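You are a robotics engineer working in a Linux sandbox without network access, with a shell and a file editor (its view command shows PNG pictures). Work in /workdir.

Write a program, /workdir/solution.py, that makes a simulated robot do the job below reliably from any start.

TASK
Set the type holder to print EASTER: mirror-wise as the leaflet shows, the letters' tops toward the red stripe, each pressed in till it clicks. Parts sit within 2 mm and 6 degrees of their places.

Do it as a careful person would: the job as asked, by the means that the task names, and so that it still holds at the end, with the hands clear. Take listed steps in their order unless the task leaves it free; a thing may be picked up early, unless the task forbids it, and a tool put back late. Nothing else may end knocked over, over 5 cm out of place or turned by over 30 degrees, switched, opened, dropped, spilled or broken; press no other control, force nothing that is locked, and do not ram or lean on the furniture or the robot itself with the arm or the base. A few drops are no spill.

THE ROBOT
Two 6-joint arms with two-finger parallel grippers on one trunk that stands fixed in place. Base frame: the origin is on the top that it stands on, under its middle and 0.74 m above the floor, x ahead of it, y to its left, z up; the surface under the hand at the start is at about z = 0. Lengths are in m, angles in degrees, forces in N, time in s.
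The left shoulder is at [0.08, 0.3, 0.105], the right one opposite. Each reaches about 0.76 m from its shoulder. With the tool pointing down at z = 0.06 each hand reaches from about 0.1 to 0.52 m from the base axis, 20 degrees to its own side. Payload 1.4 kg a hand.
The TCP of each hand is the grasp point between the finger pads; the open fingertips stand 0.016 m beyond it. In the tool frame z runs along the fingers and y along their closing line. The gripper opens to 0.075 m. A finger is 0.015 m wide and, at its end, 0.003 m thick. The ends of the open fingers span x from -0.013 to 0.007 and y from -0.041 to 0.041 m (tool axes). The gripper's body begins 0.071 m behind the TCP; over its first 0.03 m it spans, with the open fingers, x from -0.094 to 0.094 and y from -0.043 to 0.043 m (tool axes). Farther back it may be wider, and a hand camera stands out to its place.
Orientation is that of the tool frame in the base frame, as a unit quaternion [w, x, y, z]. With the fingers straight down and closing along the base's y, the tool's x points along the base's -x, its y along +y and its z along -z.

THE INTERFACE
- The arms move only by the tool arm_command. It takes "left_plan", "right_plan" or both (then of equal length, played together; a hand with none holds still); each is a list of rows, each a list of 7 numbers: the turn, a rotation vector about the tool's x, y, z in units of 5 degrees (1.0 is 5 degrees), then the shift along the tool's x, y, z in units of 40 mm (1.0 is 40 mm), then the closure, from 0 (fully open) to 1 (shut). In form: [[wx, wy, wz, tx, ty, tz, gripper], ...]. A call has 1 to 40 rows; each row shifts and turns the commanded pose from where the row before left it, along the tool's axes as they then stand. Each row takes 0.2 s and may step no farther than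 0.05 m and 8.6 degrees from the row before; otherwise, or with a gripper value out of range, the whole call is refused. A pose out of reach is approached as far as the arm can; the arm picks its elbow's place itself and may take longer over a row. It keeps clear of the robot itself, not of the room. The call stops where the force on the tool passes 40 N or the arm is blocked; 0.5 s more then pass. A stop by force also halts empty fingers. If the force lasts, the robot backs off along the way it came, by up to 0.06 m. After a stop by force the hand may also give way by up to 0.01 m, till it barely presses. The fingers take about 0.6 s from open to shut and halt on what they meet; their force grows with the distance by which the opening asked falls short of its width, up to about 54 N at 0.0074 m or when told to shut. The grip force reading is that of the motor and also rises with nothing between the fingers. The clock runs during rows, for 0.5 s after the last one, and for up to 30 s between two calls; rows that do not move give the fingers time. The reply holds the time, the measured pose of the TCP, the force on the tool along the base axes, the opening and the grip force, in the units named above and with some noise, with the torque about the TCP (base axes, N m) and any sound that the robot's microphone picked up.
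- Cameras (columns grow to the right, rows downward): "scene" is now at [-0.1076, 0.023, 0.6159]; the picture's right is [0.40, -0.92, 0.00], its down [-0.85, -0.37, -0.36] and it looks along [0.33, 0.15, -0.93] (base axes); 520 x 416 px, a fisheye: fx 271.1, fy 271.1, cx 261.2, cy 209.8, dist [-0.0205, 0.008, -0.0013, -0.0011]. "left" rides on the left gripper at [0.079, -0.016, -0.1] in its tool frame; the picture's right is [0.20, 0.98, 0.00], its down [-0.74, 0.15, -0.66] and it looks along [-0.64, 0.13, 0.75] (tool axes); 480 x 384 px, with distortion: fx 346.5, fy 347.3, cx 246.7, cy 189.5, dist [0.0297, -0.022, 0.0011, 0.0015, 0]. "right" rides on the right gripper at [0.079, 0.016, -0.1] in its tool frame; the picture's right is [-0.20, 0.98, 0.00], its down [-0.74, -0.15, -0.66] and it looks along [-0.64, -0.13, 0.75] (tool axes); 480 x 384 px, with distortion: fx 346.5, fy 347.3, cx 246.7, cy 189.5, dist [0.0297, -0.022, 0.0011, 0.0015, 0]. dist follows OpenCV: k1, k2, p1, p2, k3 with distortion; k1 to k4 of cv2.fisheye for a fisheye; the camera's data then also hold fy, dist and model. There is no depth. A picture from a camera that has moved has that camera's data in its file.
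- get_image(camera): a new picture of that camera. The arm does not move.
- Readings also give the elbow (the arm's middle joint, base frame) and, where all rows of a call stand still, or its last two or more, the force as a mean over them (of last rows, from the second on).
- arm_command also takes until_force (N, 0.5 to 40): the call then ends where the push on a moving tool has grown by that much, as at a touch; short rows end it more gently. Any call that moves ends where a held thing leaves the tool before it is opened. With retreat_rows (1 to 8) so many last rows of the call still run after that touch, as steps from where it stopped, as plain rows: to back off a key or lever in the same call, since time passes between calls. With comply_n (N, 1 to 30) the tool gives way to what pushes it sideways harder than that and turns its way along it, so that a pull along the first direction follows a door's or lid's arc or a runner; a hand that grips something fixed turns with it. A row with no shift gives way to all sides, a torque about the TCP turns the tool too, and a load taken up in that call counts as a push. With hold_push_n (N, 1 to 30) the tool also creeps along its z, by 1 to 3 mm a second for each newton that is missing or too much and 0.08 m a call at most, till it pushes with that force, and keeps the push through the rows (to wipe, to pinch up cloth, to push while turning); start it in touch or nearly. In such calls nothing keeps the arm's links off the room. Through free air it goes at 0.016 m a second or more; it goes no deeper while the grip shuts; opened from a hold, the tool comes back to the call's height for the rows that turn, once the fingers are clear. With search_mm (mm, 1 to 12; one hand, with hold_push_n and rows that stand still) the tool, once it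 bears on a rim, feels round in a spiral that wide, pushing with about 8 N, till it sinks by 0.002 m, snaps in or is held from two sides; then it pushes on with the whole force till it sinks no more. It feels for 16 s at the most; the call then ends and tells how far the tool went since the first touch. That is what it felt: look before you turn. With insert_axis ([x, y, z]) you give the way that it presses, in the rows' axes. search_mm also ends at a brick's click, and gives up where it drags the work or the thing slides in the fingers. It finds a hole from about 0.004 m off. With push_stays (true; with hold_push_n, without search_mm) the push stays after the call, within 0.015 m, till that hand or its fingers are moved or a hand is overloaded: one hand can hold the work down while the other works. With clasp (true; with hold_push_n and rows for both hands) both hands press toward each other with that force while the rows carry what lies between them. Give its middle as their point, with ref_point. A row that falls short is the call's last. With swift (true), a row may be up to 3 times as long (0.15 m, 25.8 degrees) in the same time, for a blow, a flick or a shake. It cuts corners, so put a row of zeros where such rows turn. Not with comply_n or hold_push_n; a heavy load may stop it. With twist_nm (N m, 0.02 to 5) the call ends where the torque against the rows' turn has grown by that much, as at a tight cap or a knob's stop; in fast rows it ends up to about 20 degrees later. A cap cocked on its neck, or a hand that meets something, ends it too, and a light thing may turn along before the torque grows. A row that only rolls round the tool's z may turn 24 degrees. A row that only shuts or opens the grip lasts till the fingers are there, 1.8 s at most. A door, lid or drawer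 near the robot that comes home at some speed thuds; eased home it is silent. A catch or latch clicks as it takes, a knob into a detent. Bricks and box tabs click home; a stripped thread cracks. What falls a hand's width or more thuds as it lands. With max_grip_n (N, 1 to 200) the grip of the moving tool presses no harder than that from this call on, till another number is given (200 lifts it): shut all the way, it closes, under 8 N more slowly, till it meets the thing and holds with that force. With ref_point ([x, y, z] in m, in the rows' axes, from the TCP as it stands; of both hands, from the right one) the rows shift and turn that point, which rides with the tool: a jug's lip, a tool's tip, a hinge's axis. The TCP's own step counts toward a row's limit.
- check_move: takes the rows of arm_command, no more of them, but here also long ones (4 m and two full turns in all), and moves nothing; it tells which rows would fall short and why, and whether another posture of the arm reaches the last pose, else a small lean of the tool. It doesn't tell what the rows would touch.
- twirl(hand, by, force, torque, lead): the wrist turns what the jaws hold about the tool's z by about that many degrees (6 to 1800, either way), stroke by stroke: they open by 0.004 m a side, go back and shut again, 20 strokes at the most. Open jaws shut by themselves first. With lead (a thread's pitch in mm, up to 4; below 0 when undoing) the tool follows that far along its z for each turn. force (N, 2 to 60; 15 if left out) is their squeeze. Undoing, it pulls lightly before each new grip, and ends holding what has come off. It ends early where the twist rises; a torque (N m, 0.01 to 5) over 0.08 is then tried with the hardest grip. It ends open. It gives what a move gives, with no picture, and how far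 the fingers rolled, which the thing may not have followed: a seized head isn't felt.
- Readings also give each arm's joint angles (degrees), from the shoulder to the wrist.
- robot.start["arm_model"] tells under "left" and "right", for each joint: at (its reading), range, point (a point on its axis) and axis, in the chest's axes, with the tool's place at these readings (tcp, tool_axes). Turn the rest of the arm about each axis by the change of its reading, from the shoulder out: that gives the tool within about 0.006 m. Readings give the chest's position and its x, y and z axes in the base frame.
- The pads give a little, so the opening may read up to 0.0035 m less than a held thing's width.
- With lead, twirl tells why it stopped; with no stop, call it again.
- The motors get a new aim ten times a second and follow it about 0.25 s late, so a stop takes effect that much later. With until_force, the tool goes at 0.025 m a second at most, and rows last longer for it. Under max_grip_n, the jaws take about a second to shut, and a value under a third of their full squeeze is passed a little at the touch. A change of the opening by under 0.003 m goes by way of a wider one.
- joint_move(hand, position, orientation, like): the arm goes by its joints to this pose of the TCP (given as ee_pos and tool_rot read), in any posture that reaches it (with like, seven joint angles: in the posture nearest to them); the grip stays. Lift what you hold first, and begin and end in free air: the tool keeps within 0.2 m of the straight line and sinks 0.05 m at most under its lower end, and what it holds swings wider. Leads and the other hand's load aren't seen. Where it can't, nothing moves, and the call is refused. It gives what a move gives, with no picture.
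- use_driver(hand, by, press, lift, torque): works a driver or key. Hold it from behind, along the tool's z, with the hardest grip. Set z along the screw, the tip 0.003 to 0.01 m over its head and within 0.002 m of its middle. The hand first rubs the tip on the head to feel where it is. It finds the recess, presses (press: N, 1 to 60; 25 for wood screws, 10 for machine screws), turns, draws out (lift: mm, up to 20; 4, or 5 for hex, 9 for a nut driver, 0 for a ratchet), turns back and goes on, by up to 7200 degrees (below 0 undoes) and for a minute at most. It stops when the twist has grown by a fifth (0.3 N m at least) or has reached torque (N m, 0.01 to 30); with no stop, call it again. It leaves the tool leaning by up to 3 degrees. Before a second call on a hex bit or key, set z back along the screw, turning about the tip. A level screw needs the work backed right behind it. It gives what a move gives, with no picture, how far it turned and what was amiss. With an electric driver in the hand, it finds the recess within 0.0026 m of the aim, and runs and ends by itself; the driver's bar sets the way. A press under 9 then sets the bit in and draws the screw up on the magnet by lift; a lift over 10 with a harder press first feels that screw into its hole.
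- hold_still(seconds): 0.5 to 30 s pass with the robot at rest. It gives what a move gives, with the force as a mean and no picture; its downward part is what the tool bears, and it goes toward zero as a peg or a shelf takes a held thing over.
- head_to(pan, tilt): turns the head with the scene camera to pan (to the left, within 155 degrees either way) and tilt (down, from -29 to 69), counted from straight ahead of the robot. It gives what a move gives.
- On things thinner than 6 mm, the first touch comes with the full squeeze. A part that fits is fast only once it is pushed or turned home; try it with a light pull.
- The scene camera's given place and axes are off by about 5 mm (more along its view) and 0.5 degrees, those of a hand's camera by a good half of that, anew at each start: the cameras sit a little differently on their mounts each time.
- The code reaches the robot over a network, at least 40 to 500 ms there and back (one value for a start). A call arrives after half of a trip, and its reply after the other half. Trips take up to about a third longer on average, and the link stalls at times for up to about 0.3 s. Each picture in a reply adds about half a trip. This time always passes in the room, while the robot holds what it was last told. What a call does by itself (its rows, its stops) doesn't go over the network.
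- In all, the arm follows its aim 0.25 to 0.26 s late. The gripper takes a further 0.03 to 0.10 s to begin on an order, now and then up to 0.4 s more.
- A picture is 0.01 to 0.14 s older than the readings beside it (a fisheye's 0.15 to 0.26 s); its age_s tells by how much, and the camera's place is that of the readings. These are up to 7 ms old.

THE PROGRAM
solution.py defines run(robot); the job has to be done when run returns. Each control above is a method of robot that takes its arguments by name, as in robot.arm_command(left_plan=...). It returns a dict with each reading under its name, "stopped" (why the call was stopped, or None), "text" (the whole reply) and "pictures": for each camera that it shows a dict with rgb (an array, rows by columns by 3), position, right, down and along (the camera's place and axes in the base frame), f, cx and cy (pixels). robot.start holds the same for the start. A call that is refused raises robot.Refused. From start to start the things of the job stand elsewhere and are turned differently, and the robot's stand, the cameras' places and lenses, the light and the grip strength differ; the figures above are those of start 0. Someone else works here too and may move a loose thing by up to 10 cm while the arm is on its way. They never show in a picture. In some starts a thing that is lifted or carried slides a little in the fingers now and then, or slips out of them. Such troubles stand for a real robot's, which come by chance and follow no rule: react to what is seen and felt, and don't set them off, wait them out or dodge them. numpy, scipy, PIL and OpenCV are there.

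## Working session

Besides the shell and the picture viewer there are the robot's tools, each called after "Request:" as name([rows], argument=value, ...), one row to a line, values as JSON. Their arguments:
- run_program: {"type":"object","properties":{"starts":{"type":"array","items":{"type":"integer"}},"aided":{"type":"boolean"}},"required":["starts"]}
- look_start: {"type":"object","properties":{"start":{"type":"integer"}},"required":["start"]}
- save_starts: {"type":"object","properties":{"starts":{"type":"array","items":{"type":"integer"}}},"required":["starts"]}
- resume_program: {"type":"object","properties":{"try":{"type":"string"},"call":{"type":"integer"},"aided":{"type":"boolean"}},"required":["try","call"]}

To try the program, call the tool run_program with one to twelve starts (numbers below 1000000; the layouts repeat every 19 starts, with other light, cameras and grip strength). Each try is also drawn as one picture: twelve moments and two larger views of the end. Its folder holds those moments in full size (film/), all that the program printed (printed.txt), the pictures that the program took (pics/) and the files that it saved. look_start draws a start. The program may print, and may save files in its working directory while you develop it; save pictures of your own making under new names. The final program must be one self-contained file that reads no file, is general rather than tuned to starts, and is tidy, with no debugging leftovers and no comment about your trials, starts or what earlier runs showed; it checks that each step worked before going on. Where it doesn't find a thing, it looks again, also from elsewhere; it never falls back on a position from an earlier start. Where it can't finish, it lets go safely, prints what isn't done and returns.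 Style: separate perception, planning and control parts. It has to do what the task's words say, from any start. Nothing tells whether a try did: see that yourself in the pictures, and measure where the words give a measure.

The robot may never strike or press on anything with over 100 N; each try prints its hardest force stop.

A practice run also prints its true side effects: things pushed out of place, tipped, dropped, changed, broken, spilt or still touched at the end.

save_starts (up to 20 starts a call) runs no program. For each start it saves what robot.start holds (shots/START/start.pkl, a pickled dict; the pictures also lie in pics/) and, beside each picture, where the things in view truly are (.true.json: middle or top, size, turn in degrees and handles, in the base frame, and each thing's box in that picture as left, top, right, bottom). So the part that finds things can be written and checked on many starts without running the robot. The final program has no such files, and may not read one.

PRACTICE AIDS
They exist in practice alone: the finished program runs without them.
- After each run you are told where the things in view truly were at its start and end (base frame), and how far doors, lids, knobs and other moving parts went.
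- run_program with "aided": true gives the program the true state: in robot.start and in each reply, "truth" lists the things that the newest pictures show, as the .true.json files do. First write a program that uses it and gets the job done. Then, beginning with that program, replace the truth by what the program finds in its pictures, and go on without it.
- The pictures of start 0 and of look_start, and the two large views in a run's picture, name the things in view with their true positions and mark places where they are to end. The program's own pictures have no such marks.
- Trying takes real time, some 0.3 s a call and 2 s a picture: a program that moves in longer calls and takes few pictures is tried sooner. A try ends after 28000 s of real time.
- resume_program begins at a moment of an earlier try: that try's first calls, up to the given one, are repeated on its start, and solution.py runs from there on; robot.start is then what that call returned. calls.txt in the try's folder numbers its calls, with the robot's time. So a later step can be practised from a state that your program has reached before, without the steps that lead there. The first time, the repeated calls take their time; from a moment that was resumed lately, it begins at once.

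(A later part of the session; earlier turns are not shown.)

View /workdir/runs/030_start95011/film.png

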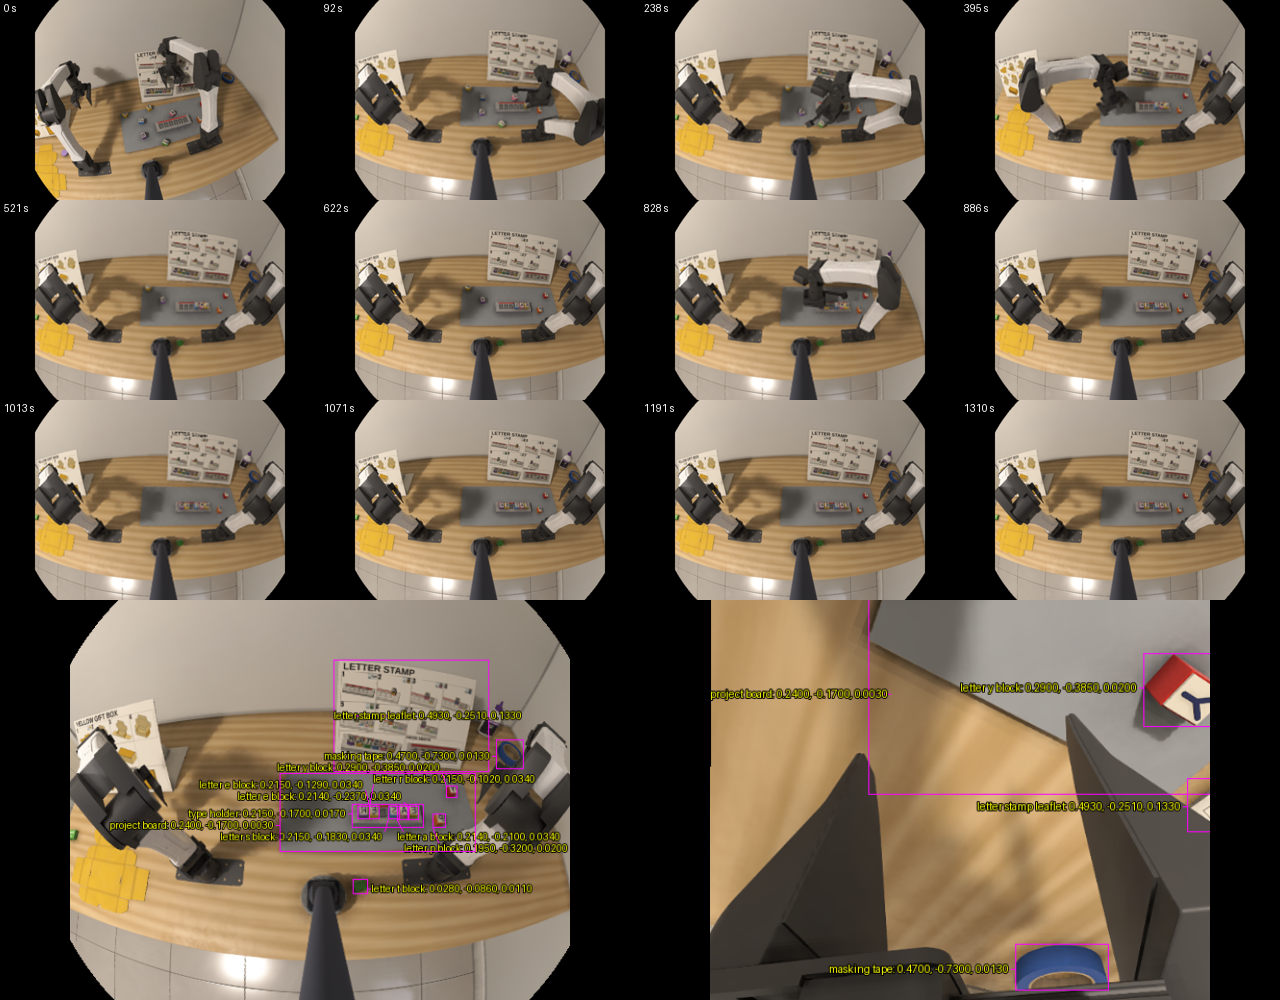

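```bash
cd /workdir; cut -c1-220 runs/032_start95011/dbg.txt | grep -v "^    #" | head -90; cat dev/dbg.py
```

```text
   tips 1 [344.5 109.3 145.7 147.5] None
   tips 1 [341.  160.7 147.8 126.9] None
   #3 holder 0.90 309 True
  survey [ -90.6  219.7 -174.7] True True T(38,-94) Y(295,-390) E(342,71) P(200,-325) R(187,-8)
  FIND T 
  CALIBRATE 
   tips 2 [344.5 109.3 145.7 147.5] [ 3.2 -0.4  0.7]
   travel right (221,-178,85 y-45 p0) True [-0.5  0.5  0.2 -0.3  2.9 -3.6]
   tips 3 [344.5 109.3 145.4 146.9] [ 3.3 -0.4  0.7]
   #8 holder 0.92 278 True
   learn 0.40
   travel right (221,-201,85 y90 p0) True [-0.1  0.4  0.1  0.4 -0.3  2.4]
   tips 4 [344.5 109.3 145.4 146.9] [ 3.3 -0.4  0.7]
   #11 holder 0.97 445 True
   learn 0.54
   travel right (217,-142,85 y165 p0) True [ 0.   0.  -0.2  0.   0.1 -0. ]
   tips 5 [344.3 108.9 144.3 151.3] [ 3.3 -0.4  0.7]
   #14 holder 0.87 342 True
   learn 0.95
   travel right (223,-175,85 y30 p0) True [-0.1  0.1 -0.4  1.3 -0.6  0.6]
   tips 6 [342.3  92.8 141.5 156.1] [ 3.3 -0.4  0.7]
   #17 holder 0.94 374 True
   learn 1.00
   travel right (39,-94,85 y-15 p0) True [-0.   0.1  0.5  1.3  2.2 -0.2]
   tips 7 [344.7 109.8 145.  147.8] [ 3.3 -0.4  0.6]
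   #20 seen T?1.67[  28.  -147.7  -97.1   29.1  -88.6   19.3]
   settled 1 0.88 False [ 28.1 -88.2  21.1] face [-0.1  0.9 -0.4] y [ 0.3 -0.3 -0.9]
   travel right (176,-438,120 y-50 p0) True [-0.  -0.4 -0.  -3.7  2.2 -1.5]
  CALIBRATE 
   tips 2 [340.6 160.9 147.7 127.4] [-3.5 -1.6  0.3]
   travel left (232,-156,85 y-120 p-30) True [-0.2 -0.2  0.  -0.3  0.6 -3. ]
   tips 3 [341.1 159.6   nan   nan] [-3.4 -1.6  0.3]
   #26 holder 0.91 348 True
   learn 0.39
   travel left (200,-193,85 y-30 p-30) True [-0.1  0.7  0.5  2.3 -1.   2.7]
   tips 4 [341.1 159.6 123.4 100.8] [-3.3 -1.6  0.3]
   #29 holder 0.84 314 True
   learn 0.62
   travel left (206,-173,85 y45 p15) True [ 0.5 -0.1  0.4  1.2 -0.  -0. ]
   tips 5 [340.  159.5 152.1 150.8] [-3.4 -1.6  0.4]
   #32 holder 0.99 463 True
   learn 0.92
   travel left (250,-165,85 y180 p15) True [-0.4 -0.1  0.4  0.7  0.8 -2.8]
   tips 6 [nan nan nan nan] [-3.4 -1.6  0.4]
   #36 holder 0.93 390 True
   learn 1.10
   travel left (148,69,85 y-135 p-30) True [-0.2  0.3  0.3 -2.3  1.7  1.1]
   tips 7 [341.1 159.6   nan   nan] [-3.4 -1.6  0.4]
   #39 seen
   travel left (178,30,85 y-150 p-30) True [-0.5  0.   0.2 -0.1 -2.6 -1.6]
   tips 8 [341.7 161.  185.1 127. ] [-3.3 -1.6  0.3]
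   #42 seen
   travel left (35,-91,85 y-30 p0) True [ 0.3  0.2  0.  -1.7 -1.  -1.6]
   #45 seen T?1.66[-11.7  58.2   7.6  39.5 -92.6  13.9]
   settled 2 0.78 False [ 35.  -90.7   7.5] face [ 0.5 -0.  -0.9] y [-0.2  1.  -0.1]
  PICK T 3
   check: left hand would fall short: row 14, 15 (row 14: the arm would meet the robot's body; short by 0.016 m and 2.0 degrees; no clear posture reaches the last pose from here)
   check: left hand would fall short: row 16, 17 (row 16: the arm would meet the robot's body; short by 0.011 m and 2.0 degrees; no clear posture reaches the last pose from here)
   check: left hand would fall short: row 23, 24 (row 23: the arm would meet the robot's body; short by 0.011 m and 2.0 degrees; no clear posture reaches the last pose from here)
   check: left hand would fall short: row 36, 37 (row 36: the arm would meet the robot's body; short by 0.007 m and 1.0 degrees; no clear posture reaches the last pose from here)
   travel left (19,-87,51 y11 p1) False
   check: left hand would fall short: row 37, 38, 39 (row 37: the arm would meet the robot's body; short by 0.017 m and 2.0 degrees; no clear posture reaches the last pose from here)
   check: left hand would fall short: row 38, 39, 40 (row 38: the arm would meet the robot's body; short by 0.015 m and 2.0 degrees; no clear posture reaches the last pose from here)
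   check: left hand would fall short: row 38, 39, 40 (row 38: the arm would meet the robot's body; short by 0.014 m and 2.0 degrees; no clear posture reaches the last pose from here)
   check: left hand would fall short: row 38, 39, 40 (row 38: the arm would meet the robot's body; short by 0.014 m and 2.0 degrees; no clear posture reaches the last pose from here)
   travel left (13,-89,50 y-169 p22) False
PRINT Setback with the T: no hand can take the T
PRINT filled {0, 1, 2}
cpu 16.980095998

# ---- debug wrappers ----
import pickle,time,traceback
np.set_printoptions(precision=1, suppress=True, linewidth=220)
def dbg(*a):
    with open('dbg.txt','a') as f: print(*a,file=f)
def tw(T): return pose_twist(T)*[57.3,57.3,57.3,1e3,1e3,1e3]
def desc(T): return '(%.0f,%.0f,%.0f y%d p%d)'%(*(T[:3,3]*1e3),round(angle_about(Z,Y,T[:3,1])),round(angle_about(T[:3,1],-Z,T[:3,2])))
LOG=[]; CALLS=[0]; JOB=[]
def wrapf(owner,name,after):
    f=owner[name] if isinstance(owner,dict) else getattr(owner,name)
    def g(*a,**k):
        r=f(*a,**k); after(r,*a,**k); return r
    if isinstance(owner,dict): owner[name]=g
    else: setattr(owner,name,g)
def before(owner,name,fn):
    f=getattr(owner,name)
    def g(*a,**k):
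        fn(*a,**k); return f(*a,**k)
    setattr(owner,name,g)
def _cmd(r,h,rows,**o):
    x=h.reply; extra=[l for l in x['text'].split('\n') if not l.startswith(('left_','right_','time','chest','head','left joints','right joints','stopped'))]
    dbg('    #%d %.0fs'%(CALLS[0],x['time_s']),h.side[0],len(rows),{k:v for k,v in o.items() if k!='insert_axis'} or '',desc(h.tool),'F',x[h.side+'_contact_force'],'gap %.1f'%(h.opening*1e3),(r or '')[:110],*extra)
wrapf(Hand,'command',_cmd)
wrapf(Hand,'travel',lambda r,h,w,T,*a,**k: dbg('   travel',h.side,desc(T),r,*([tw(inverse(T)@h.tool)] if r else [])))
def _look(r,h):
    import copy
    LOG.append(dict(n=CALLS[0],side=h.side,pic=LASTPIC[0],camera=h.camera,tool=h.arm.tool_in_camera,opening=h.opening,white=h.white,load=copy.deepcopy(h.load and vars(h.load)),world=copy.deepcopy({**vars(JOB[0].world),'blocks':[vars(b) for b in JOB[0].world.blocks]})))
LASTPIC=[None]
wrapf(Hand,'look',_look)
wrapf(Arm,'learn',lambda r,a,j,H,seen: dbg('   learn %.2f'%r))
wrapf(globals(),'shows_holder',lambda r,f,**k: dbg('   #%d holder %.2f %d'%(CALLS[0],f.support,f.count),r))
wrapf(globals(),'follow_block',lambda r,v,l,g,*a: dbg('   #%d follow'%CALLS[0],l,r and ('%.2f'%r.quality,r.read),*([tw(inverse(g)@r.pose)] if r else [])))
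wrapf(globals(),'blocks_in_view',lambda r,*a: dbg('   #%d seen'%CALLS[0],*['%s%s%.2f%s'%(b.letter,'+' if b.read else '?',b.quality,tw(b.pose)) for b in r]))
wrapf(Lookout,'survey',lambda r,j: dbg('  survey',tw(j.world.holder)[2:5],j.world.board is not None,j.world.leaflet is not None,*['%s(%.0f,%.0f)'%(b.letter,*b.place[:2]*1e3) for b in j.world.blocks]))
wrapf(Insertion,'measure',lambda r,j,v: dbg('   block',tw(r),'load',tw(j.hand.load_in_tool)[3:],'face %.2f'%face_match(v,j.letter,j.hand.load.pose)))
wrapf(globals(),'corner_offset',lambda r,*a: dbg('   corner',r*1e3))
wrapf(globals(),'shows_letter',lambda r,v,l,s: dbg('   shows',l,r,'%.2f'%face_match(v,l,s)))
wrapf(globals(),'settle_stand',lambda r,b,s: dbg('   settled',len(s),'%.2f'%r.quality,r.read,r.place*1e3,'face',r.pose[:3,2],'y',r.pose[:3,1]))
wrapf(globals(),'locate_tool',lambda r,v,T,s: dbg('   tips',len(s),np.ravel(s[-1]),None if r is None else (inverse(T)@r)[:3,3]*1e3))
wrapf(Insertion,'steer',lambda r,*a: dbg('   steer',r))
for c,ns in ((Job,('pick','deliver','seat','put_down','give_up','proofread')),(Lookout,('find','calibrate','inspect_neighbours')),(Insertion,('slide_in','press_home','push_on_top'))):
    for n in ns: before(c,n,lambda j,*a,n=n,**k: dbg(' ',n.upper(),*[x if isinstance(x,(int,str,np.ndarray)) and np.size(x)<3 else getattr(x,'letter','') for x in a]))
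class Spy:
    def __init__(s,r): s.r=r; s.start=r.start; s.Refused=r.Refused
    def __getattr__(s,n):
        f=getattr(s.r,n)
        def g(**k):
            CALLS[0]+=1; x=f(**k)
            if n!='arm_command' and x.get('heard'): dbg('   HEARD in',n,x['heard'])
            if n=='get_image':
                LASTPIC[0]=x['pictures'][k['camera']]
                if k['camera']=='scene': LOG.append(dict(n=CALLS[0],side='scene',pic=LASTPIC[0],filled=set(JOB[0].world.filled)))
                if 'truth' in x: LOG.append(dict(n=CALLS[0],side='truth',truth=x['truth']))
            if n=='check_move' and any('short' in key and v for key,v in x.items()): dbg('   check:',x['text'][:500].replace('\n',' | '))
            return x
        return g
_print=print
def print(*a,**k):
    if 'file' in k: return _print(*a,**k)
    _print(*a); dbg('PRINT',*a)
def run(robot):
    t=time.process_time()
    try:
        JOB.append(Job(Spy(robot))); JOB[0].run()
    except Exception: dbg(traceback.format_exc()); raise
    finally:
        dbg('cpu',time.process_time()-t)
        for e in LOG:
            if 'pic' in e: e['pic']={**e['pic'],'rgb':cv2.imencode('.png',np.asarray(e['pic']['rgb']))[1]}
        pickle.dump(robot.start,open('start.pkl','wb'))
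        for k in range(0,len(LOG),80): pickle.dump(LOG[k:k+80],open('log%02d.pkl'%(k//80),'wb'))
```

```bash
cd /workdir; cat dev/p1*.py dev/p3*.py
```

```text
import functools
import itertools
import re
from dataclasses import dataclass, field

import cv2
import numpy as np
from scipy import ndimage
from scipy.optimize import least_squares
from scipy.spatial.transform import Rotation

# ======================================================================================
# Geometry. Poses are 4 x 4 matrices or arrays of them; lengths are in m, angles in degrees.
# ======================================================================================

MM = 0.001
X, Y, Z = np.eye(3)


def unit(vectors):
    vectors = np.asarray(vectors, float)
    return vectors / np.maximum(np.linalg.norm(vectors, axis=-1, keepdims=True), 1e-12)


def pose_of(rotation=np.eye(3), position=(0, 0, 0)):
    pose = np.zeros(np.broadcast_shapes(np.shape(rotation)[:-2], np.shape(position)[:-1]) + (4, 4))
    pose[..., :3, :3], pose[..., :3, 3], pose[..., 3, 3] = rotation, position, 1
    return pose


def shift(offset):
    return pose_of(position=offset)


def turn(axis, degrees, about=(0, 0, 0)):
    cross, angle = np.cross(np.eye(3), axis), np.radians(degrees)[..., None, None]
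    rotation = np.eye(3) + np.sin(angle) * cross + (1 - np.cos(angle)) * (cross @ cross)
    return pose_of(rotation, about - rotation @ about)


def inverse(pose):
    rotation = np.swapaxes(pose[..., :3, :3], -1, -2)
    return pose_of(rotation, -(rotation @ pose[..., :3, 3:])[..., 0])


def apply(pose, points):
    offset = pose[..., None, :3, 3] if np.ndim(points) > 1 else pose[..., :3, 3]
    return np.asarray(points, float) @ np.swapaxes(pose[..., :3, :3], -1, -2) + offset


def twist_pose(twist):
    """The pose for a rotation vector (radians) and a shift."""
    return pose_of(cv2.Rodrigues(np.array(twist[:3], float))[0], twist[3:6])


def pose_twist(pose):
    return np.concatenate([Rotation.from_matrix(pose[..., :3, :3]).as_rotvec(), pose[..., :3, 3]], -1)


def pose_gap(first, second):
    """Distance and angle between two poses."""
    twist = pose_twist(inverse(first) @ second)
    return np.linalg.norm(twist[..., 3:], axis=-1), np.degrees(np.linalg.norm(twist[..., :3], axis=-1))


def is_near(first, second, distance, angle):
    return bool(np.all(np.array(pose_gap(first, second)) < (distance, angle)))


def level_distance(first, second):
    return np.linalg.norm(np.subtract(first, second)[..., :2], axis=-1)


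def angle_about(axis, start, end):
    """The turn about axis that brings start nearest to end."""
    across = np.sum(start * end, -1) - np.sum(start * axis, -1) * np.sum(end * axis, -1)
    return np.degrees(np.arctan2(np.sum(np.cross(start, end) * axis, -1), across))


def wrap(degrees):
    return (degrees + 180) % 360 - 180


def levelled(pose, height):
    """The pose stood upright at a height."""
    return shift([*pose[:2, 3], height]) @ turn(Z, angle_about(Z, X, pose[:3, 0]))


def box_corners(low, high):
    return np.array(list(itertools.product(*zip(low, high))), float)


def box_grid(low, high, counts):
    return np.array(list(itertools.product(*map(np.linspace, low, high, counts))))


def tool_pose(position, yaw, pitch=0.0):
    """Fingers down; the hand's camera looks toward yaw, and the more steeply with more pitch."""
    return shift(position) @ turn(Z, yaw) @ turn(Y, 180 + pitch)


class Kinematics:
    """One arm: a turntable, three parallel joints and a two-axis wrist."""

    def __init__(self, model, chest):
        moving = [i for i, axis in enumerate(model["axis"]) if np.any(axis)]
        self.at = np.array(model["at"])[moving]
        self.limits = np.array(model["range"])[moving]
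        self.points = apply(chest, np.array(model["point"])[moving])
        self.axes = unit(np.array(model["axis"])[moving]) @ chest[:3, :3].T
        rotation = Rotation.from_matrix(np.array(model["tool_axes"]).T).as_matrix()
        self.tool = chest @ pose_of(rotation, model["tcp"])
        self.wrist = self.points[5] + self.axes[5] * ((self.points[4] - self.points[5]) @ self.axes[5])

    def links(self, joints):
        """How far each link has moved from the model's posture."""
        angles = np.moveaxis(joints - self.at, -1, 0)
        return list(itertools.accumulate(map(turn, self.axes, angles, self.points), np.matmul))

    def forward(self, joints):
        return self.links(joints)[-1] @ self.tool

    def solve(self, tool):
        """The joint angles for a pose of the tool, elbow up; NaN where it is too far off."""
        points, axes, normal = self.points, self.axes, self.axes[1]
        motion = tool @ inverse(self.tool)
        swing = angle_about(axes[0], self.wrist - points[0], apply(motion, self.wrist) - points[0])
        motion = turn(axes[0], -swing, points[0]) @ motion
        roll_axis = motion[..., :3, :3] @ axes[5]
        pitch = angle_about(normal, axes[5], roll_axis)
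        pitched = turn(normal, pitch)
        bend = angle_about(apply(pitched, axes[4]), apply(pitched, axes[5]), roll_axis)
        rest = turn(axes[4], -bend) @ inverse(pitched) @ motion
        roll = angle_about(axes[5], axes[4], rest[..., :3, :3] @ axes[4])

        span = apply(motion, self.wrist) + apply(pitched, points[3] - self.wrist) - points[1]
        upper, fore = points[2] - points[1], points[3] - points[2]
        a, b, c = (np.linalg.norm(side, axis=-1) for side in (upper, fore, span))
        cosine = (c * c - a * a - b * b) / (2 * a * b)
        elbow = np.degrees(np.arccos(np.where(np.abs(cosine) < 1, cosine, np.nan)))
        elbow -= angle_about(normal, upper, fore)
        shoulder = angle_about(normal, upper + apply(turn(normal, elbow), fore), span)
        return wrap(self.at + np.stack([swing, shoulder, elbow, pitch - shoulder - elbow, bend, roll], -1))

    def margin(self, joints):
        """How many degrees the joint nearest to its end has left; a stretched arm counts as at an end."""
        room = np.minimum(joints - self.limits[:, 0], self.limits[:, 1] - joints).min(-1)
        upper, fore = np.diff(self.points[1:4], axis=0)
        bend = np.radians(joints[..., 2] - self.at[2] + angle_about(self.axes[1], upper, fore))
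        reserve = 2 * np.linalg.norm(upper) * (1 - np.cos(bend / 2))
        return np.nan_to_num(np.minimum(room, reserve / (2 * MM) - 3), nan=-90.0)
# ======================================================================================
# Perception of single things.
# ======================================================================================

USUAL_WHITE = (0.04, 0.03)  # the chroma of grey things, till a camera's own is measured


class View:
    """One picture, with its lens, its colour channels and the pixels that something hides."""

    def __init__(self, picture, white=USUAL_WHITE):
        self.white = np.array(white, np.float32)
        self.rgb = picture["rgb"].astype(np.float32)
        axes = np.array([picture[name] for name in ("right", "down", "along")]).T
        self.read_pose = pose_of(Rotation.from_matrix(axes).as_matrix(), picture["position"])
        self.focal = np.array([picture["f"], picture.get("fy", picture["f"])])
        self.centre = np.array([picture["cx"], picture["cy"]])
        self.dist = np.array(picture.get("dist", np.zeros(5)), float)
        self.fisheye = picture.get("model") == "fisheye"
        self.hidden = np.ones(self.rgb.shape[:2], np.uint8)
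        self.hidden[3:-3, 3:-3] = 0
        self.channels = {}

    def project(self, points):
        """Pixels of points that are given in the camera's frame."""
        flat = points[..., :2] / np.maximum(points[..., 2:], 0.01)
        squared = np.sum(flat * flat, -1, keepdims=True)
        if self.fisheye:
            radius = np.sqrt(squared) + 1e-9
            angle = np.arctan(radius)
            flat = flat * angle * np.polyval([*self.dist[::-1], 1], angle ** 2) / radius
        else:
            k1, k2, p1, p2, k3 = self.dist
            squared = np.minimum(squared, 1.5)
            tangential = 2 * flat * (flat @ [p2, p1])[..., None] + squared * [p2, p1]
            flat = flat * np.polyval([k3, k2, k1, 1], squared) + tangential
        return flat * self.focal + self.centre

    def rays(self, pixels):
        """Directions of pixels in the camera's frame."""
        flat = ((np.asarray(pixels, float) - self.centre) / self.focal).reshape(-1, 1, 2)
        undistort = cv2.fisheye.undistortPoints if self.fisheye else cv2.undistortPoints
        flat = undistort(flat, np.eye(3), self.dist).reshape(-1, 2)
        return unit(np.c_[flat, np.ones(len(flat))])

    def on_level(self, camera, pixels, height):
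        """Where the rays of pixels meet a level plane, for a camera at this pose."""
        rays = self.rays(pixels) @ camera[:3, :3].T
        return camera[:3, 3] + rays * ((height - camera[2, 3]) / np.minimum(rays[:, 2:], -1e-3))

    def outline(self, points, grow=0):
        """The mask of a convex body with these corners (camera frame), grown by some pixels."""
        mask = np.zeros_like(self.hidden)
        hull = cv2.convexHull(np.round(np.clip(self.project(points), -4000, 4000)).astype(np.int32))
        cv2.fillConvexPoly(mask, hull, 1)
        if grow:
            cv2.polylines(mask, [hull], True, 1, 2 * grow)
        return mask

    def smooth(self):
        return cv2.GaussianBlur(self.rgb, (0, 0), 0.6)

    def chroma(self):
        return -np.diff(np.log(self.smooth + 12), axis=2) - self.white

    def channel(self, cue):
        """An image that is high where the picture is light, dark, grey, red or of a letter's colour."""
        if cue not in self.channels:
            if cue in BODY_CHROMA:
                hue = unit(BODY_CHROMA[cue])
                values = self.chroma @ hue - 0.7 * np.abs(self.chroma @ [-hue[1], hue[0]])
            elif cue == "grey":
                values = -self.chroma @ unit(WOOD_CHROMA)
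            elif cue == "any":
                values = 0.6 * np.log(self.smooth + 12)
            elif cue == "red":
                values = np.log(self.smooth + 25) @ [1, -0.5, -0.5]
            else:
                values = np.sqrt(self.smooth.mean(2) + 10) * {"light": 0.2, "dark": -0.2}[cue]
            self.channels[cue] = values.astype(np.float32)
        return self.channels[cue]

    def unlike_wood(self):
        share = np.clip(self.chroma @ WOOD_CHROMA / (WOOD_CHROMA @ WOOD_CHROMA), 0, 1)
        return np.clip((np.linalg.norm(self.chroma - share[..., None] * WOOD_CHROMA, axis=2) - 0.05) / 0.06, 0, 1)

    def likeness(self, letter):
        """From 0 to 1: whether each pixel has the colour of this letter's body."""
        colour = np.array(BODY_CHROMA[letter])
        hue = unit(colour)
        depth = self.chroma @ hue / np.linalg.norm(colour)
        off_hue = np.degrees(np.abs(np.arctan2(self.chroma @ [-hue[1], hue[0]], self.chroma @ hue)))
        likeness = np.clip((depth - 0.42) / 0.16, 0, 1) * np.clip((22 - off_hue) / 8, 0, 1) * self.unlike_wood
        return likeness.astype(np.float32)


def sample(image, pixels):
    """An image's values at pixels that lie between the grid's points."""
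    flat = np.asarray(pixels, np.float32).reshape(len(pixels), -1, 2)
    values = cv2.remap(image, flat, None, cv2.INTER_LINEAR, borderMode=cv2.BORDER_REPLICATE)
    return values.reshape(np.shape(pixels)[:-1] + image.shape[2:])


@dataclass
class Fit:
    """A pose in the camera's frame, with the share and the number of its edge points that were seen."""

    pose: np.ndarray
    support: float = 0.0
    count: int = 0


def projected_edges(view, edges, pose):
    """The pixels of edge points and the edges' inward normals in the picture."""
    pixels = view.project(apply(pose, edges.points))
    along, inward = (view.project(apply(pose, edges.points + 0.1 * MM * way)) - pixels
                     for way in (edges.along, edges.inward))
    normals = unit(along)[:, ::-1] * [1, -1]
    return pixels, normals * np.where(np.sum(normals * inward, 1) < 0, -1, 1)[:, None]


def edge_rises(view, cues, pixels, normals, span):
    """How much each point's cue rises over a span along its normal, at each of its pixels (second axis)."""
    rises = np.zeros(pixels.shape[:2])
    for cue in set(cues):
        at, normal = pixels[cues == cue], normals[cues == cue, None]
        rise = sum(way * sample(view.channel(cue), at + way * span / 2 * normal + aside * normal[..., ::-1] * [1, -1])
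                   for way in (1, -1) for aside in (-1, 0, 1)) / 3
        rises[cues == cue] = np.linalg.norm(rise, axis=2) if cue == "any" else rise
    return rises


def find_edges(view, edges, pose, reach, hidden):
    """Looks across each visible edge point for the picture's edge, up to reach pixels away."""
    hidden = hidden.astype(np.float32)
    pixels, normals = projected_edges(view, edges, pose)
    usable = (sample(hidden, pixels) == 0) & ((edges.cue != "any") | (reach < 4.5))
    edges, pixels, normals = edges[usable], pixels[usable], normals[usable]
    if not len(pixels):
        return edges, pixels, normals, np.zeros(0)
    steps = np.arange(-reach - 0.5, reach + 0.6, 0.5)
    across = pixels[:, None] + steps[:, None] * normals[:, None]
    rise = edge_rises(view, edges.cue, across, normals, 2)
    before, middle, after = rise[:, :-2], rise[:, 1:-1], rise[:, 2:]
    offsets = steps[1:-1]
    peaks = (middle > before) & (middle >= after) & (middle > 0)
    peaks &= sample(hidden, across[:, 1:-1]) == 0
    best = np.arange(len(pixels)), np.argmax(peaks * middle * np.exp(-(offsets / reach) ** 2), 1)
    bend = np.minimum(before[best] - 2 * middle[best] + after[best], -1e-6)
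    offset = offsets[best[1]] + np.clip(0.25 * (before[best] - after[best]) / bend, -0.25, 0.25)
    strength = peaks[best] * np.clip((middle[best] - 0.02) / 0.1, 0, 1)
    return edges, pixels + offset[:, None] * normals, normals, strength


def fit_edges(view, edges_at, start, spread, reaches, hidden):
    """Moves a pose till the object's edges lie on the picture's.

    edges_at gives the edges for a pose; spread says how far the pose may be from start
    (turns and shifts along the object's axes).
    """
    pose = start
    stiffness = 1 / np.r_[np.radians(spread[:3]), spread[3:]]
    nudges = [twist_pose(1e-5 * axis) for axis in np.eye(6)]
    for reach in reaches:
        edges, found, normals, strength = find_edges(view, edges_at(pose), pose, reach, hidden)
        if np.sum(strength) < 8:
            return Fit(pose)

        def misses(at):
            return np.sum((view.project(apply(at, edges.points)) - found) * normals, 1)

        for scale in reach * np.array([0.6, 0.35, 0.25]):
            miss = misses(pose)
            slopes = np.array([misses(pose @ nudge) - miss for nudge in nudges]).T / 1e-5
            weights = strength / (1 + (miss / scale) ** 2) ** 2 / (1 + scale) ** 2
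            information = slopes.T * weights @ slopes
            pull = slopes.T @ (weights * miss) + stiffness ** 2 * pose_twist(inverse(start) @ pose)
            pose = pose @ twist_pose(-np.linalg.solve(information + np.diag(stiffness ** 2), pull))
    seen = (np.abs(misses(pose)) < 1) & (strength > 0.2)
    return Fit(pose, seen.mean(), int(seen.sum()))


def seated_mask(view, holder, slots, grow):
    """The pixels of the blocks in these slots; holder is the holder's pose in the camera's frame."""
    mask = np.zeros_like(view.hidden)
    for slot in slots:
        corners = apply(seated_pose(holder, slot), box_corners(SLOT_DEPTH * Z - BLOCK_HALF, BLOCK_HALF))
        mask |= view.outline(corners, grow)
    return mask


def holder_edges(view, filled, holder):
    """The holder's edges that the seated blocks leave in sight and, from close up, their letters."""
    pixels = view.project(apply(holder, HOLDER_EDGES.points))
    edges = HOLDER_EDGES[sample(seated_mask(view, holder, filled, 2), pixels) == 0]
    for slot in filled:
        middle = seated_pose(np.eye(4), slot)[:3, 3]
        eye = inverse(holder)[:3, 3] - middle
        if STROKE_RADIUS * view.focal[0] / np.linalg.norm(eye) > 1.5:
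            edges += glyph_edges(WORD[slot], eye)[::3].shifted(middle)
    return edges


def holder_evidence(view, filled, pose, hidden):
    """Rises with each of the holder's edge points that shows at this pose, and falls with each that doesn't."""
    return np.sum(find_edges(view, holder_edges(view, filled, pose), pose, 2, hidden)[3] - 0.35)


def fit_holder(view, guess, doubt, filled=(), covered=0):
    """The holder's pose in the camera's frame, from a guess that may be off by doubt (m)."""
    spread = np.array([350, 350, 400, 1, 1, 1]) * min(doubt, 10 * MM)
    pixels = max(3.0, 2.5 * doubt * view.focal[0] / np.linalg.norm(guess[:3, 3]))
    edges_at, hidden = functools.partial(holder_edges, view, filled), view.hidden | covered
    start = fit_edges(view, lambda _: STRIPE_EDGES, guess, spread, np.geomspace(pixels, 2, 5),
                      hidden | seated_mask(view, guess, filled, 2)).pose
    slides = np.linspace(-1.5, 1.5, 1 + 2 * int(doubt / (3 * MM))) * doubt if doubt > 3 * MM else [0]
    starts = [start @ shift(slide * X) for slide in slides] + [guess] * bool(filled)
    poses = [fit_edges(view, edges_at, pose, spread, np.geomspace(min(pixels, 10), 1.5, 6), hidden).pose
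             for pose in starts]
    best = max(poses, key=lambda pose: holder_evidence(view, filled, pose, hidden))
    return fit_edges(view, edges_at, best, spread, (2.5, 1.5, 1.5), hidden)


def is_off_by_a_slot(view, fit, filled, covered):
    """Whether the picture suits the holder better one slot along, as all slots look alike."""
    pitch = SLOT_MIDDLES[0] - SLOT_MIDDLES[1]
    rivals = [fit_edges(view, functools.partial(holder_edges, view, filled), fit.pose @ shift(way * pitch),
                        np.repeat([0.3, 0.5 * MM], 3), (1.5,), view.hidden | covered) for way in (1, -1)]
    return any(rival.count > fit.count + 8 and rival.support > fit.support + 0.05 for rival in rivals)


def white_point(view, holder):
    """The chroma of the grey holder, whose pose in the camera's frame is given."""
    rim = np.c_[np.linspace(-1, 1, 60) * 90 * MM, np.full(60, -21 * MM), np.zeros(60)]
    pixels = view.project(apply(holder, rim))
    pixels = pixels[(sample(view.hidden, pixels) == 0) & (sample(view.rgb, pixels).max(1) < 245)]
    return view.white + np.median(sample(view.chroma, pixels), 0) if len(pixels) > 15 else view.white


def hide_hand(view, tool, opening):
    """Marks the pixels of the hand's own parts; tool is the tool's pose in the camera's frame."""
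    for part in finger_parts(opening) + [box_corners(*HAND_BODY)]:
        view.hidden |= view.outline(apply(tool, part), 3)


def find_fingertip(view, tool, apex):
    """The pixel of an open finger's apex, or NaN if it does not stand out; tool is in the camera's frame."""
    steps = np.arange(-36, 36.1, 0.5)
    pixel, inner = view.project(apply(tool, [apex, apex - 10 * MM * Z]))
    ahead = unit(pixel - inner)
    grid = pixel + steps[:, None, None] * ahead + steps[None, :, None] * (ahead[::-1] * [1, -1])
    patch = sample(view.channel("dark") + 3 * view.channel("grey"), grid)
    finger, ground = np.percentile(patch[:30], 90), np.median(patch[-40:])
    labels = ndimage.label(patch > (finger + ground) / 2)[0]
    rows, columns = np.nonzero(labels == labels[0, np.argmax(ndimage.uniform_filter1d(patch[0], 15))])
    end = rows >= rows.max() - 3
    if finger - ground < 0.12 or np.ptp(columns[end]) > 24 or rows.max() > len(steps) - 10:
        return np.full(2, np.nan)
    return grid[rows.max(), round(columns[end].mean())]


def locate_tool(view, tool, sightings):
    """Corrects the tool's pose in its camera's frame, if sightings (picture, finger, pixel) agree; else None."""
    found = []
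    for pixels in np.swapaxes(sightings, 0, 1):
        agreeing = max(np.linalg.norm(pixels[:, None] - pixels, axis=2) < 2, key=np.sum)
        if agreeing.sum() < 2:
            return None
        found.append(pixels[agreeing].mean(0))
    apexes = apply(tool, FINGER_APEXES)
    solution = least_squares(lambda offset: (view.project(apexes + offset * MM) - found).ravel(), np.zeros(3))
    if np.abs(solution.fun).max() > 2.5 or np.linalg.norm(solution.x) > 18:
        return None
    return shift(solution.x * MM) @ tool


def face_match(view, letter, pose):
    """From -1 to 1: whether the picture is darker on the letter than right beside it, in any light."""
    pixels = view.project(apply(pose, glyph_probes(letter)))
    shown = ~sample(view.hidden, pixels).any(0)
    if face_shown(pose) < 0.2 or shown.mean() < 0.4:
        return 0.0
    ink, pad = np.log(sample(view.smooth, pixels[:, shown]).mean(2) + 12)
    return np.mean(np.clip((pad - ink) / 0.3, -1, 1))


def reads_as(view, letter, pose):
    """Whether the letter shows at this pose, and better so than upside down."""
    match = face_match(view, letter, pose)
    return match > 0.75 and (letter in TURNABLE or match > face_match(view, letter, pose @ turn(Z, 180)) + 0.1)


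def shows_letter(view, letter, seat):
    """Whether this letter sits at a seat, which is given in the camera's frame."""
    fit = fit_edges(view, lambda pose: glyph_edges(letter, inverse(pose)[:3, 3]), seat, np.repeat([1.0, 0.5 * MM], 3),
                    (3, 2, 1.5), view.hidden)
    return is_near(fit.pose, seat, 2 * MM, 6) and reads_as(view, letter, fit.pose)


def body_mask(view, pose, window):
    """The pixels of a window (two slices) that the coloured body of a block would fill."""
    mask = np.zeros(view.hidden[window].shape, np.uint8)
    layers = [(BODY_BOX, 1), (PAD_BOX, 0)] if face_shown(pose) > 0 else [(BODY_BOX, 1)]
    for box, value in layers:
        corners = view.project(apply(pose, box_corners(*box))) - (window[1].start, window[0].start)
        cv2.fillConvexPoly(mask, cv2.convexHull(np.round(corners * 8).astype(np.int32)), value, shift=3)
    return mask


def mask_middle(mask):
    moments = cv2.moments(mask)
    return np.array([moments["m10"], moments["m01"]]) / max(moments["m00"], 1e-6)


def fit_block(view, letter, guess, reach):
    """The block near a guess of its pose in the camera's frame, or None; reach is in pixels."""
    fit = fit_edges(view, functools.partial(block_edges, letter), guess, np.repeat([6, 4 * MM], 3),
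                    np.geomspace(reach, 1.5, 6), view.hidden)
    if fit.count < 30 or fit.support < 0.55:
        return None
    quality = fit.support + (face_match(view, letter, fit.pose) - 0.5) * (face_shown(fit.pose) > 0.25)
    return Block(letter, fit.pose, True, reads_as(view, letter, fit.pose), quality)


def window_round(view, point):
    """The part of the picture (two slices) in which a block at a point of the camera's frame lies."""
    radius = 42 * MM * view.focal[0] / np.linalg.norm(point)
    middle = np.clip(view.project(point)[::-1], 0, view.hidden.shape)
    return tuple(slice(max(0, int(at - radius)), int(at + radius)) for at in middle)


def slide_onto_edges(view, letter, pose, reach):
    """A block's pose shifted across the picture, by up to reach pixels, to where its edges suit best."""
    edges = block_edges(letter, pose)[::2]
    pixels, normals = projected_edges(view, edges, pose)
    slides = box_grid([-reach] * 2, [reach] * 2, [int(reach) + 1] * 2)
    tried = pixels[:, None] + slides
    suits = np.clip(edge_rises(view, edges.cue, tried, normals, 3) / 0.2, -1, 1) * (sample(view.hidden, tried) == 0)
    return shift(np.r_[slides[np.argmax(suits.sum(0))] / view.focal * pose[2, 3], 0]) @ pose


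def follow_block(view, letter, guess, axis):
    """The block near where it was, though it may have slid, or turned about an axis; or None."""
    def exceeds(block, with_letter, without):
        return block is not None and block.quality > (with_letter if face_shown(block.pose) > 0.35 else without)

    found = [fit_block(view, letter, guess, 8)]
    if not exceeds(found[0], 1.2, 0.85):
        for angle in (0, 12, -12, 24, -24, 36, -36):
            start = slide_onto_edges(view, letter, turn(axis, angle, guess[:3, 3]) @ guess, 36)
            found.append(fit_block(view, letter, start, 8))
    best = max(filter(None, found), key=lambda block: block.quality, default=None)
    return best if exceeds(best, 0.95, 0.62) else None


def settle_stand(block, sightings):
    """The block set on whichever face suits all these pictures, given as (view, camera), best."""
    def fits(pose):
        for view, camera in sightings:
            fit = fit_block(view, block.letter, slide_onto_edges(view, block.letter, inverse(camera) @ pose, 24), 8)
            if fit:
                yield Block(block.letter, camera @ fit.pose, True, fit.read, fit.quality)

    body = shift(np.mean(BODY_BOX, 0))
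    rivals = [list(fits(block.pose @ body @ rest @ turn(Z, yaw) @ inverse(body)))
              for rest in RESTING for yaw in (0, 90, 180, 270)]
    best = max(rivals, key=lambda seen: sum(fit.quality for fit in seen))
    return max(best, key=lambda fit: (fit.read, fit.quality), default=block)


def recognise_block(view, camera, world, letter, blob):
    """The block that explains a blob of its colour in a hand's picture, or None."""
    middle, to_camera = mask_middle(blob), inverse(camera)
    start = view.on_level(camera, middle, 20 * MM)[0]
    floor = world.floor_height(start)
    window = window_round(view, apply(to_camera, start))
    shown, observed = 1 - view.hidden[window], blob[window]

    def overlap(pose):
        predicted = body_mask(view, pose, window) & shown
        return np.sum(predicted & observed) / max(1, np.sum(predicted | observed))

    def guesses(rests):
        """The likeliest poses in the camera's frame for a block that rests in one of these ways."""
        ranked = []
        for rest, yaw in itertools.product(range(len(rests)), range(0, 360, 10)):
            pose = turn(Z, yaw) @ rests[rest]
            height, aim = floor + half_height(pose), middle
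            for _ in range(3):
                pose[:3, 3] = view.on_level(camera, aim, height)[0]
                aim = aim + mask_middle(observed) - mask_middle(body_mask(view, to_camera @ pose, window) & shown)
            guess = to_camera @ pose
            ranked.append((overlap(guess) + 0.3 * face_match(view, letter, guess), rest, yaw, guess))
        chosen = []
        for _, rest, yaw, guess in sorted(ranked, key=lambda item: -item[0]):
            if len(chosen) < 20 and not any(rest == other and abs(wrap(yaw - at)) < 25 for other, at, _ in chosen):
                chosen.append((rest, yaw, guess))
        return [guess for _, _, guess in chosen]

    blocks = []
    for rests in (RESTING, LEANING):
        for guess in guesses(rests):
            block = fit_block(view, letter, guess, 8)
            if block and overlap(block.pose) > 0.55 and share_shown(view, block.pose) > 0.75:
                block.quality += overlap(block.pose)
                block.pose = camera @ block.pose
                afloat = abs(block.place[2] - half_height(block.pose) - world.floor_height(block.place))
                block.quality -= min(max(0, afloat - 7 * MM) / (50 * MM), 0.3)
                blocks.append(block)
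                if block.quality > 2.2:
                    return block
        if letter not in WORD or any(block.quality > 1.7 for block in blocks):
            break
    return max(blocks, key=lambda block: block.quality, default=None)


def share_shown(view, pose):
    """How much of a block at this pose in the camera's frame is in the picture and not hidden."""
    return np.mean(sample(view.hidden, view.project(apply(pose, box_grid(-BLOCK_HALF, BLOCK_HALF, (4, 4, 4))))) == 0)


def coloured_blobs(view, letter, excluded):
    labels, count = ndimage.label(ndimage.binary_opening((view.likeness(letter) > 0.5) & (excluded == 0)))
    sizes = np.bincount(labels.ravel())
    return [(labels == label).astype(np.uint8) for label in range(1, count + 1) if sizes[label] > 40]


def leaflet_mask(view, camera, world):
    """The pixels of the leaflet, whose print looks like the holder and the blocks."""
    if world.leaflet is not None:
        sheet = box_grid([-LEAFLET_SIZE[0] / 2, 10 * MM, 0], [LEAFLET_SIZE[0] / 2, LEAFLET_SIZE[1], 0], (12, 12, 1))
        sheet = apply(inverse(camera) @ world.leaflet @ turn(X, LEAFLET_LEAN), sheet)
        if np.any(sheet[:, 2] > 0.03):
            return view.outline(sheet[sheet[:, 2] > 0.03])
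    return np.zeros_like(view.hidden)


def fixture_mask(view, camera, world, grow):
    """The pixels whose colours are not those of loose blocks: stripe, seated letters and leaflet."""
    holder = inverse(camera) @ world.holder
    stripe = STRIPE_MIDDLE + box_corners(-np.r_[STRIPE_HALF, 0], np.r_[STRIPE_HALF, 0])
    return (view.outline(apply(holder, stripe), grow) | seated_mask(view, holder, world.filled, grow)
            | leaflet_mask(view, camera, world))


def blocks_in_view(view, camera, world, place, radius):
    """The loose blocks round a place in a hand's picture, the best seen last."""
    blocks, excluded = [], view.hidden | fixture_mask(view, camera, world, 4)
    for letter in BODY_CHROMA:
        for blob in coloured_blobs(view, letter, excluded):
            rough = view.on_level(camera, mask_middle(blob), 20 * MM)[0]
            area = blob.sum() * (np.linalg.norm(rough - camera[:3, 3]) / view.focal[0]) ** 2
            if 60 * MM * MM < area < 1800 * MM * MM and level_distance(rough, place) < radius:
                blocks.append(recognise_block(view, camera, world, letter, blob))
    return sorted(filter(None, blocks), key=lambda block: block.quality)
```

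```bash
cd /workdir; ls runs/032_start95011/pics | tail -30; cat dev/mont.py; cat dev/ovh.py | head -40; cat dev/t14.py | head -40
```

```text
176_scene.json
176_scene.png
177_right.json
177_right.png
180_right.json
180_right.png
183_right.json
183_right.png
187_right.json
187_right.png
190_right.json
190_right.png
194_right.json
194_right.png
197_left.json
197_left.png
201_left.json
201_left.png
204_left.json
204_left.png
207_left.json
207_left.png
212_left.json
212_left.png
215_left.json
215_left.png
218_left.json
218_left.png
222_left.json
222_left.png
import sys,cv2,numpy as np,os
def mont(files,out,cols=3,scale=1.0,label=True):
    ims=[]
    for f in files:
        im=cv2.imread(f) if isinstance(f,str) else f.copy()
        if scale!=1: im=cv2.resize(im,None,fx=scale,fy=scale,interpolation=cv2.INTER_CUBIC if scale>1 else cv2.INTER_AREA)
        if label and isinstance(f,str): cv2.putText(im,os.path.basename(f)[:-4],(3,14),0,0.5,(0,255,255),1)
        ims.append(im)
    h=max(i.shape[0] for i in ims); w=max(i.shape[1] for i in ims)
    ims=[cv2.copyMakeBorder(i,0,h-i.shape[0],0,w-i.shape[1],0) for i in ims]
    while len(ims)%cols: ims.append(ims[0]*0)
    cv2.imwrite(out,np.vstack([np.hstack(ims[k:k+cols]) for k in range(0,len(ims),cols)]))
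if __name__=='__main__':
    mont(sys.argv[4:],sys.argv[1],int(sys.argv[2]),float(sys.argv[3]))
from ov2 import *
ims=[]; s=2
for a in sys.argv[1:]:
    run,n=a.split(':'); st,log=load(run); e=entry(log,int(n)); v=view_of(e); I=bgr(v,s); w=world_of(e)
    covered=v.outline(apply(e['load']['pose'],BLOCK_CORNERS),4) if e['load'] else 0
    G=inverse(e['camera'])@w.holder
    f=fit_holder(v,G,6*MM,w.filled,covered); print(a,round(f.support,2),f.count,tw(inverse(G)@f.pose))
    for P,c in ((G,(255,0,0)),(f.pose,(0,255,0))):
        ed=holder_edges(v,w.filled,P); pts=apply(P,ed.points); ok=sample(v.hidden|covered,v.project(pts))==0
        draw(v,pts[ok],I,s,c)
    cv2.putText(I,a,(3,16),0,0.6,(0,0,255),2); ims.append(I)
mont(ims,'/workdir/view/m.png',2)
from common import *
def setup(s):
    st=pickle.load(open(f'shots/{s}/start.pkl','rb'))
    arms={}
    for h in ('right','left'):
        arms[h]=Arm(Kinematics(st['arm_model'][h],shift(st['chest position'])),inverse(toolpose(st,h))@View(st['pictures'][h]).read_pose)
    T=truth_of(s); H=true_holder(s)
    L=[x for x in T if 'stamp' in x['name']][0]; L=shift([*L['centre'][:2],0])@turn(Z,L['yaw'])@shift([0,-0.0965,0])
    w=World(H,shift([H[0,3]+.025,H[1,3],.006])@turn(Z,-90),L)
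    for f in ('scene','left','right'):
        for t in json.load(open(f'shots/{s}/pics/000_{f}.true.json'))['things']:
            if t['name'].endswith('block') and not any(np.linalg.norm(b.place-t['centre'])<.005 for b in w.blocks):
                P=shift(t['centre'])@turn(Z,t['yaw'])
                if t['tilt']>45: P=P@RESTING[1]
                w.blocks.append(Block(t['name'][7].upper(),P,True,True))
    return arms,w
def desc(T):
    yaw=angle_about(Z,Y,T[:3,1]); return '(%.2f,%.2f y%d p%d)'%(T[0,3],T[1,3],round(yaw),round(angle_about(T[:3,1],-Z,T[:3,2])))
if __name__=='__main__':
  for s in map(int,sys.argv[1:]):
    arms,w=setup(s); t0=time.time(); n=0
    print('start',s)
    for slot,l in enumerate(WORD):
        c=[b for b in w.blocks if b.letter==l]
        if not c: print('  ',l,'unseen'); w.filled.add(slot); continue
        b=min(c,key=lambda b:b.place[1]); out=[]
        for i in range(6):
            p=Planner(w,arms,l,slot,b.place,b); g=Chooser().ranked(p.grasps(b)); n+=1
            if not g: out.append('NO GRASP '+str(b.place)); w.blocks.remove(b); break
            side,G,up=g[0]; w.blocks.remove(b)
            P,seat=Chooser().ranked(p.destinations(side,inverse(G)))[0]
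            r=next(plan_routes(arms[side],w,arms[side].joints(shift(HOVER*up)@b.pose@G),arms[side].joints(shift(HOVER*Z)@P@G),0.028,inverse(G)),None)
            out.append(side[0]+desc(b.pose@G)+'>'+('SEAT' if seat else '')+desc(P@G)+(' NOROUTE' if r is None else ''))
            if seat: break
            yaw=angle_about(Z,Y,(P@G)[:3,1]); P=shift(P[:3,3])@turn(Z,yaw)@STANDS[stand_index(turn(Z,-yaw)@P)]; P[2,3]=w.floor_height(P[:3,3])+half_height(P)
            b=Block(l,P,True,True); w.blocks.append(b)
        w.filled.add(slot); print('  ',l,' '.join(out))
    print('  ',n,'picks %.1fs'%(time.time()-t0))
```

```bash
cd /workdir; P=runs/032_start95011/pics; python3 dev/mont.py view/m.png 2 1.3 $P/194_right.png $P/215_left.png $P/218_left.png $P/222_left.png; cat dev/ov2.py | head -40
```

```text
from common import *
@functools.cache
def load(run):
    log=sum([pickle.load(open(f,'rb')) for f in sorted(glob.glob(f'/workdir/runs/{run}/log[0-9]*.pkl'))],[])
    for e in log:
        if 'pic' in e: e['pic']['rgb']=cv2.imdecode(e['pic']['rgb'],1)
    return pickle.load(open(f'/workdir/runs/{run}/start.pkl','rb')),log
def entry(log,n): return [e for e in log if e['n']==n and e['side']!='truth'][0]
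def world_of(e): return World(**{**e['world'],'blocks':[Block(**b) for b in e['world']['blocks']]})
def view_of(e):
    v=View(e['pic'],e['white']); hide_hand(v,e['tool'],e['opening']+0.002); return v
def crop(I,c,s,h=200):
    x,y=int(c[0]*s),int(c[1]*s); I=cv2.copyMakeBorder(I,h,h,h,h,0); x=np.clip(x,0,I.shape[1]-2*h); y=np.clip(y,0,I.shape[0]-2*h); return I[y:y+2*h,x:x+2*h].copy()
if __name__=='__main__':
    # RUN:n:letter ...
    ims=[]; s=3
    for a in sys.argv[1:]:
        run,n,l=a.split(':'); st,log=load(run); e=entry(log,int(n)); v=view_of(e); I=bgr(v,s); w=world_of(e)
        if e['load'] and e['load']['letter']==l: P=e['load']['pose']
        else:
            tool=e['camera']@e['tool']; bs=[b for b in w.blocks if b.letter==l]; P=inverse(e['camera'])@min(bs,key=lambda b:np.linalg.norm(b.place-tool[:3,3])).pose
        b=fit_block(v,l,P,8); print(a,b and (round(b.quality,2),b.read,tw(inverse(P)@b.pose)))
        draw(v,apply(P,block_edges(l,P).points),I,s,(255,0,0))
        if b: draw(v,apply(b.pose,block_edges(l,b.pose).points),I,s)
        I=crop(I,v.project(P[:3,3]),s,170); cv2.putText(I,n,(3,16),0,0.6,(0,0,255),2); ims.append(I)
    mont(ims,'/workdir/view/m.png',4)
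```

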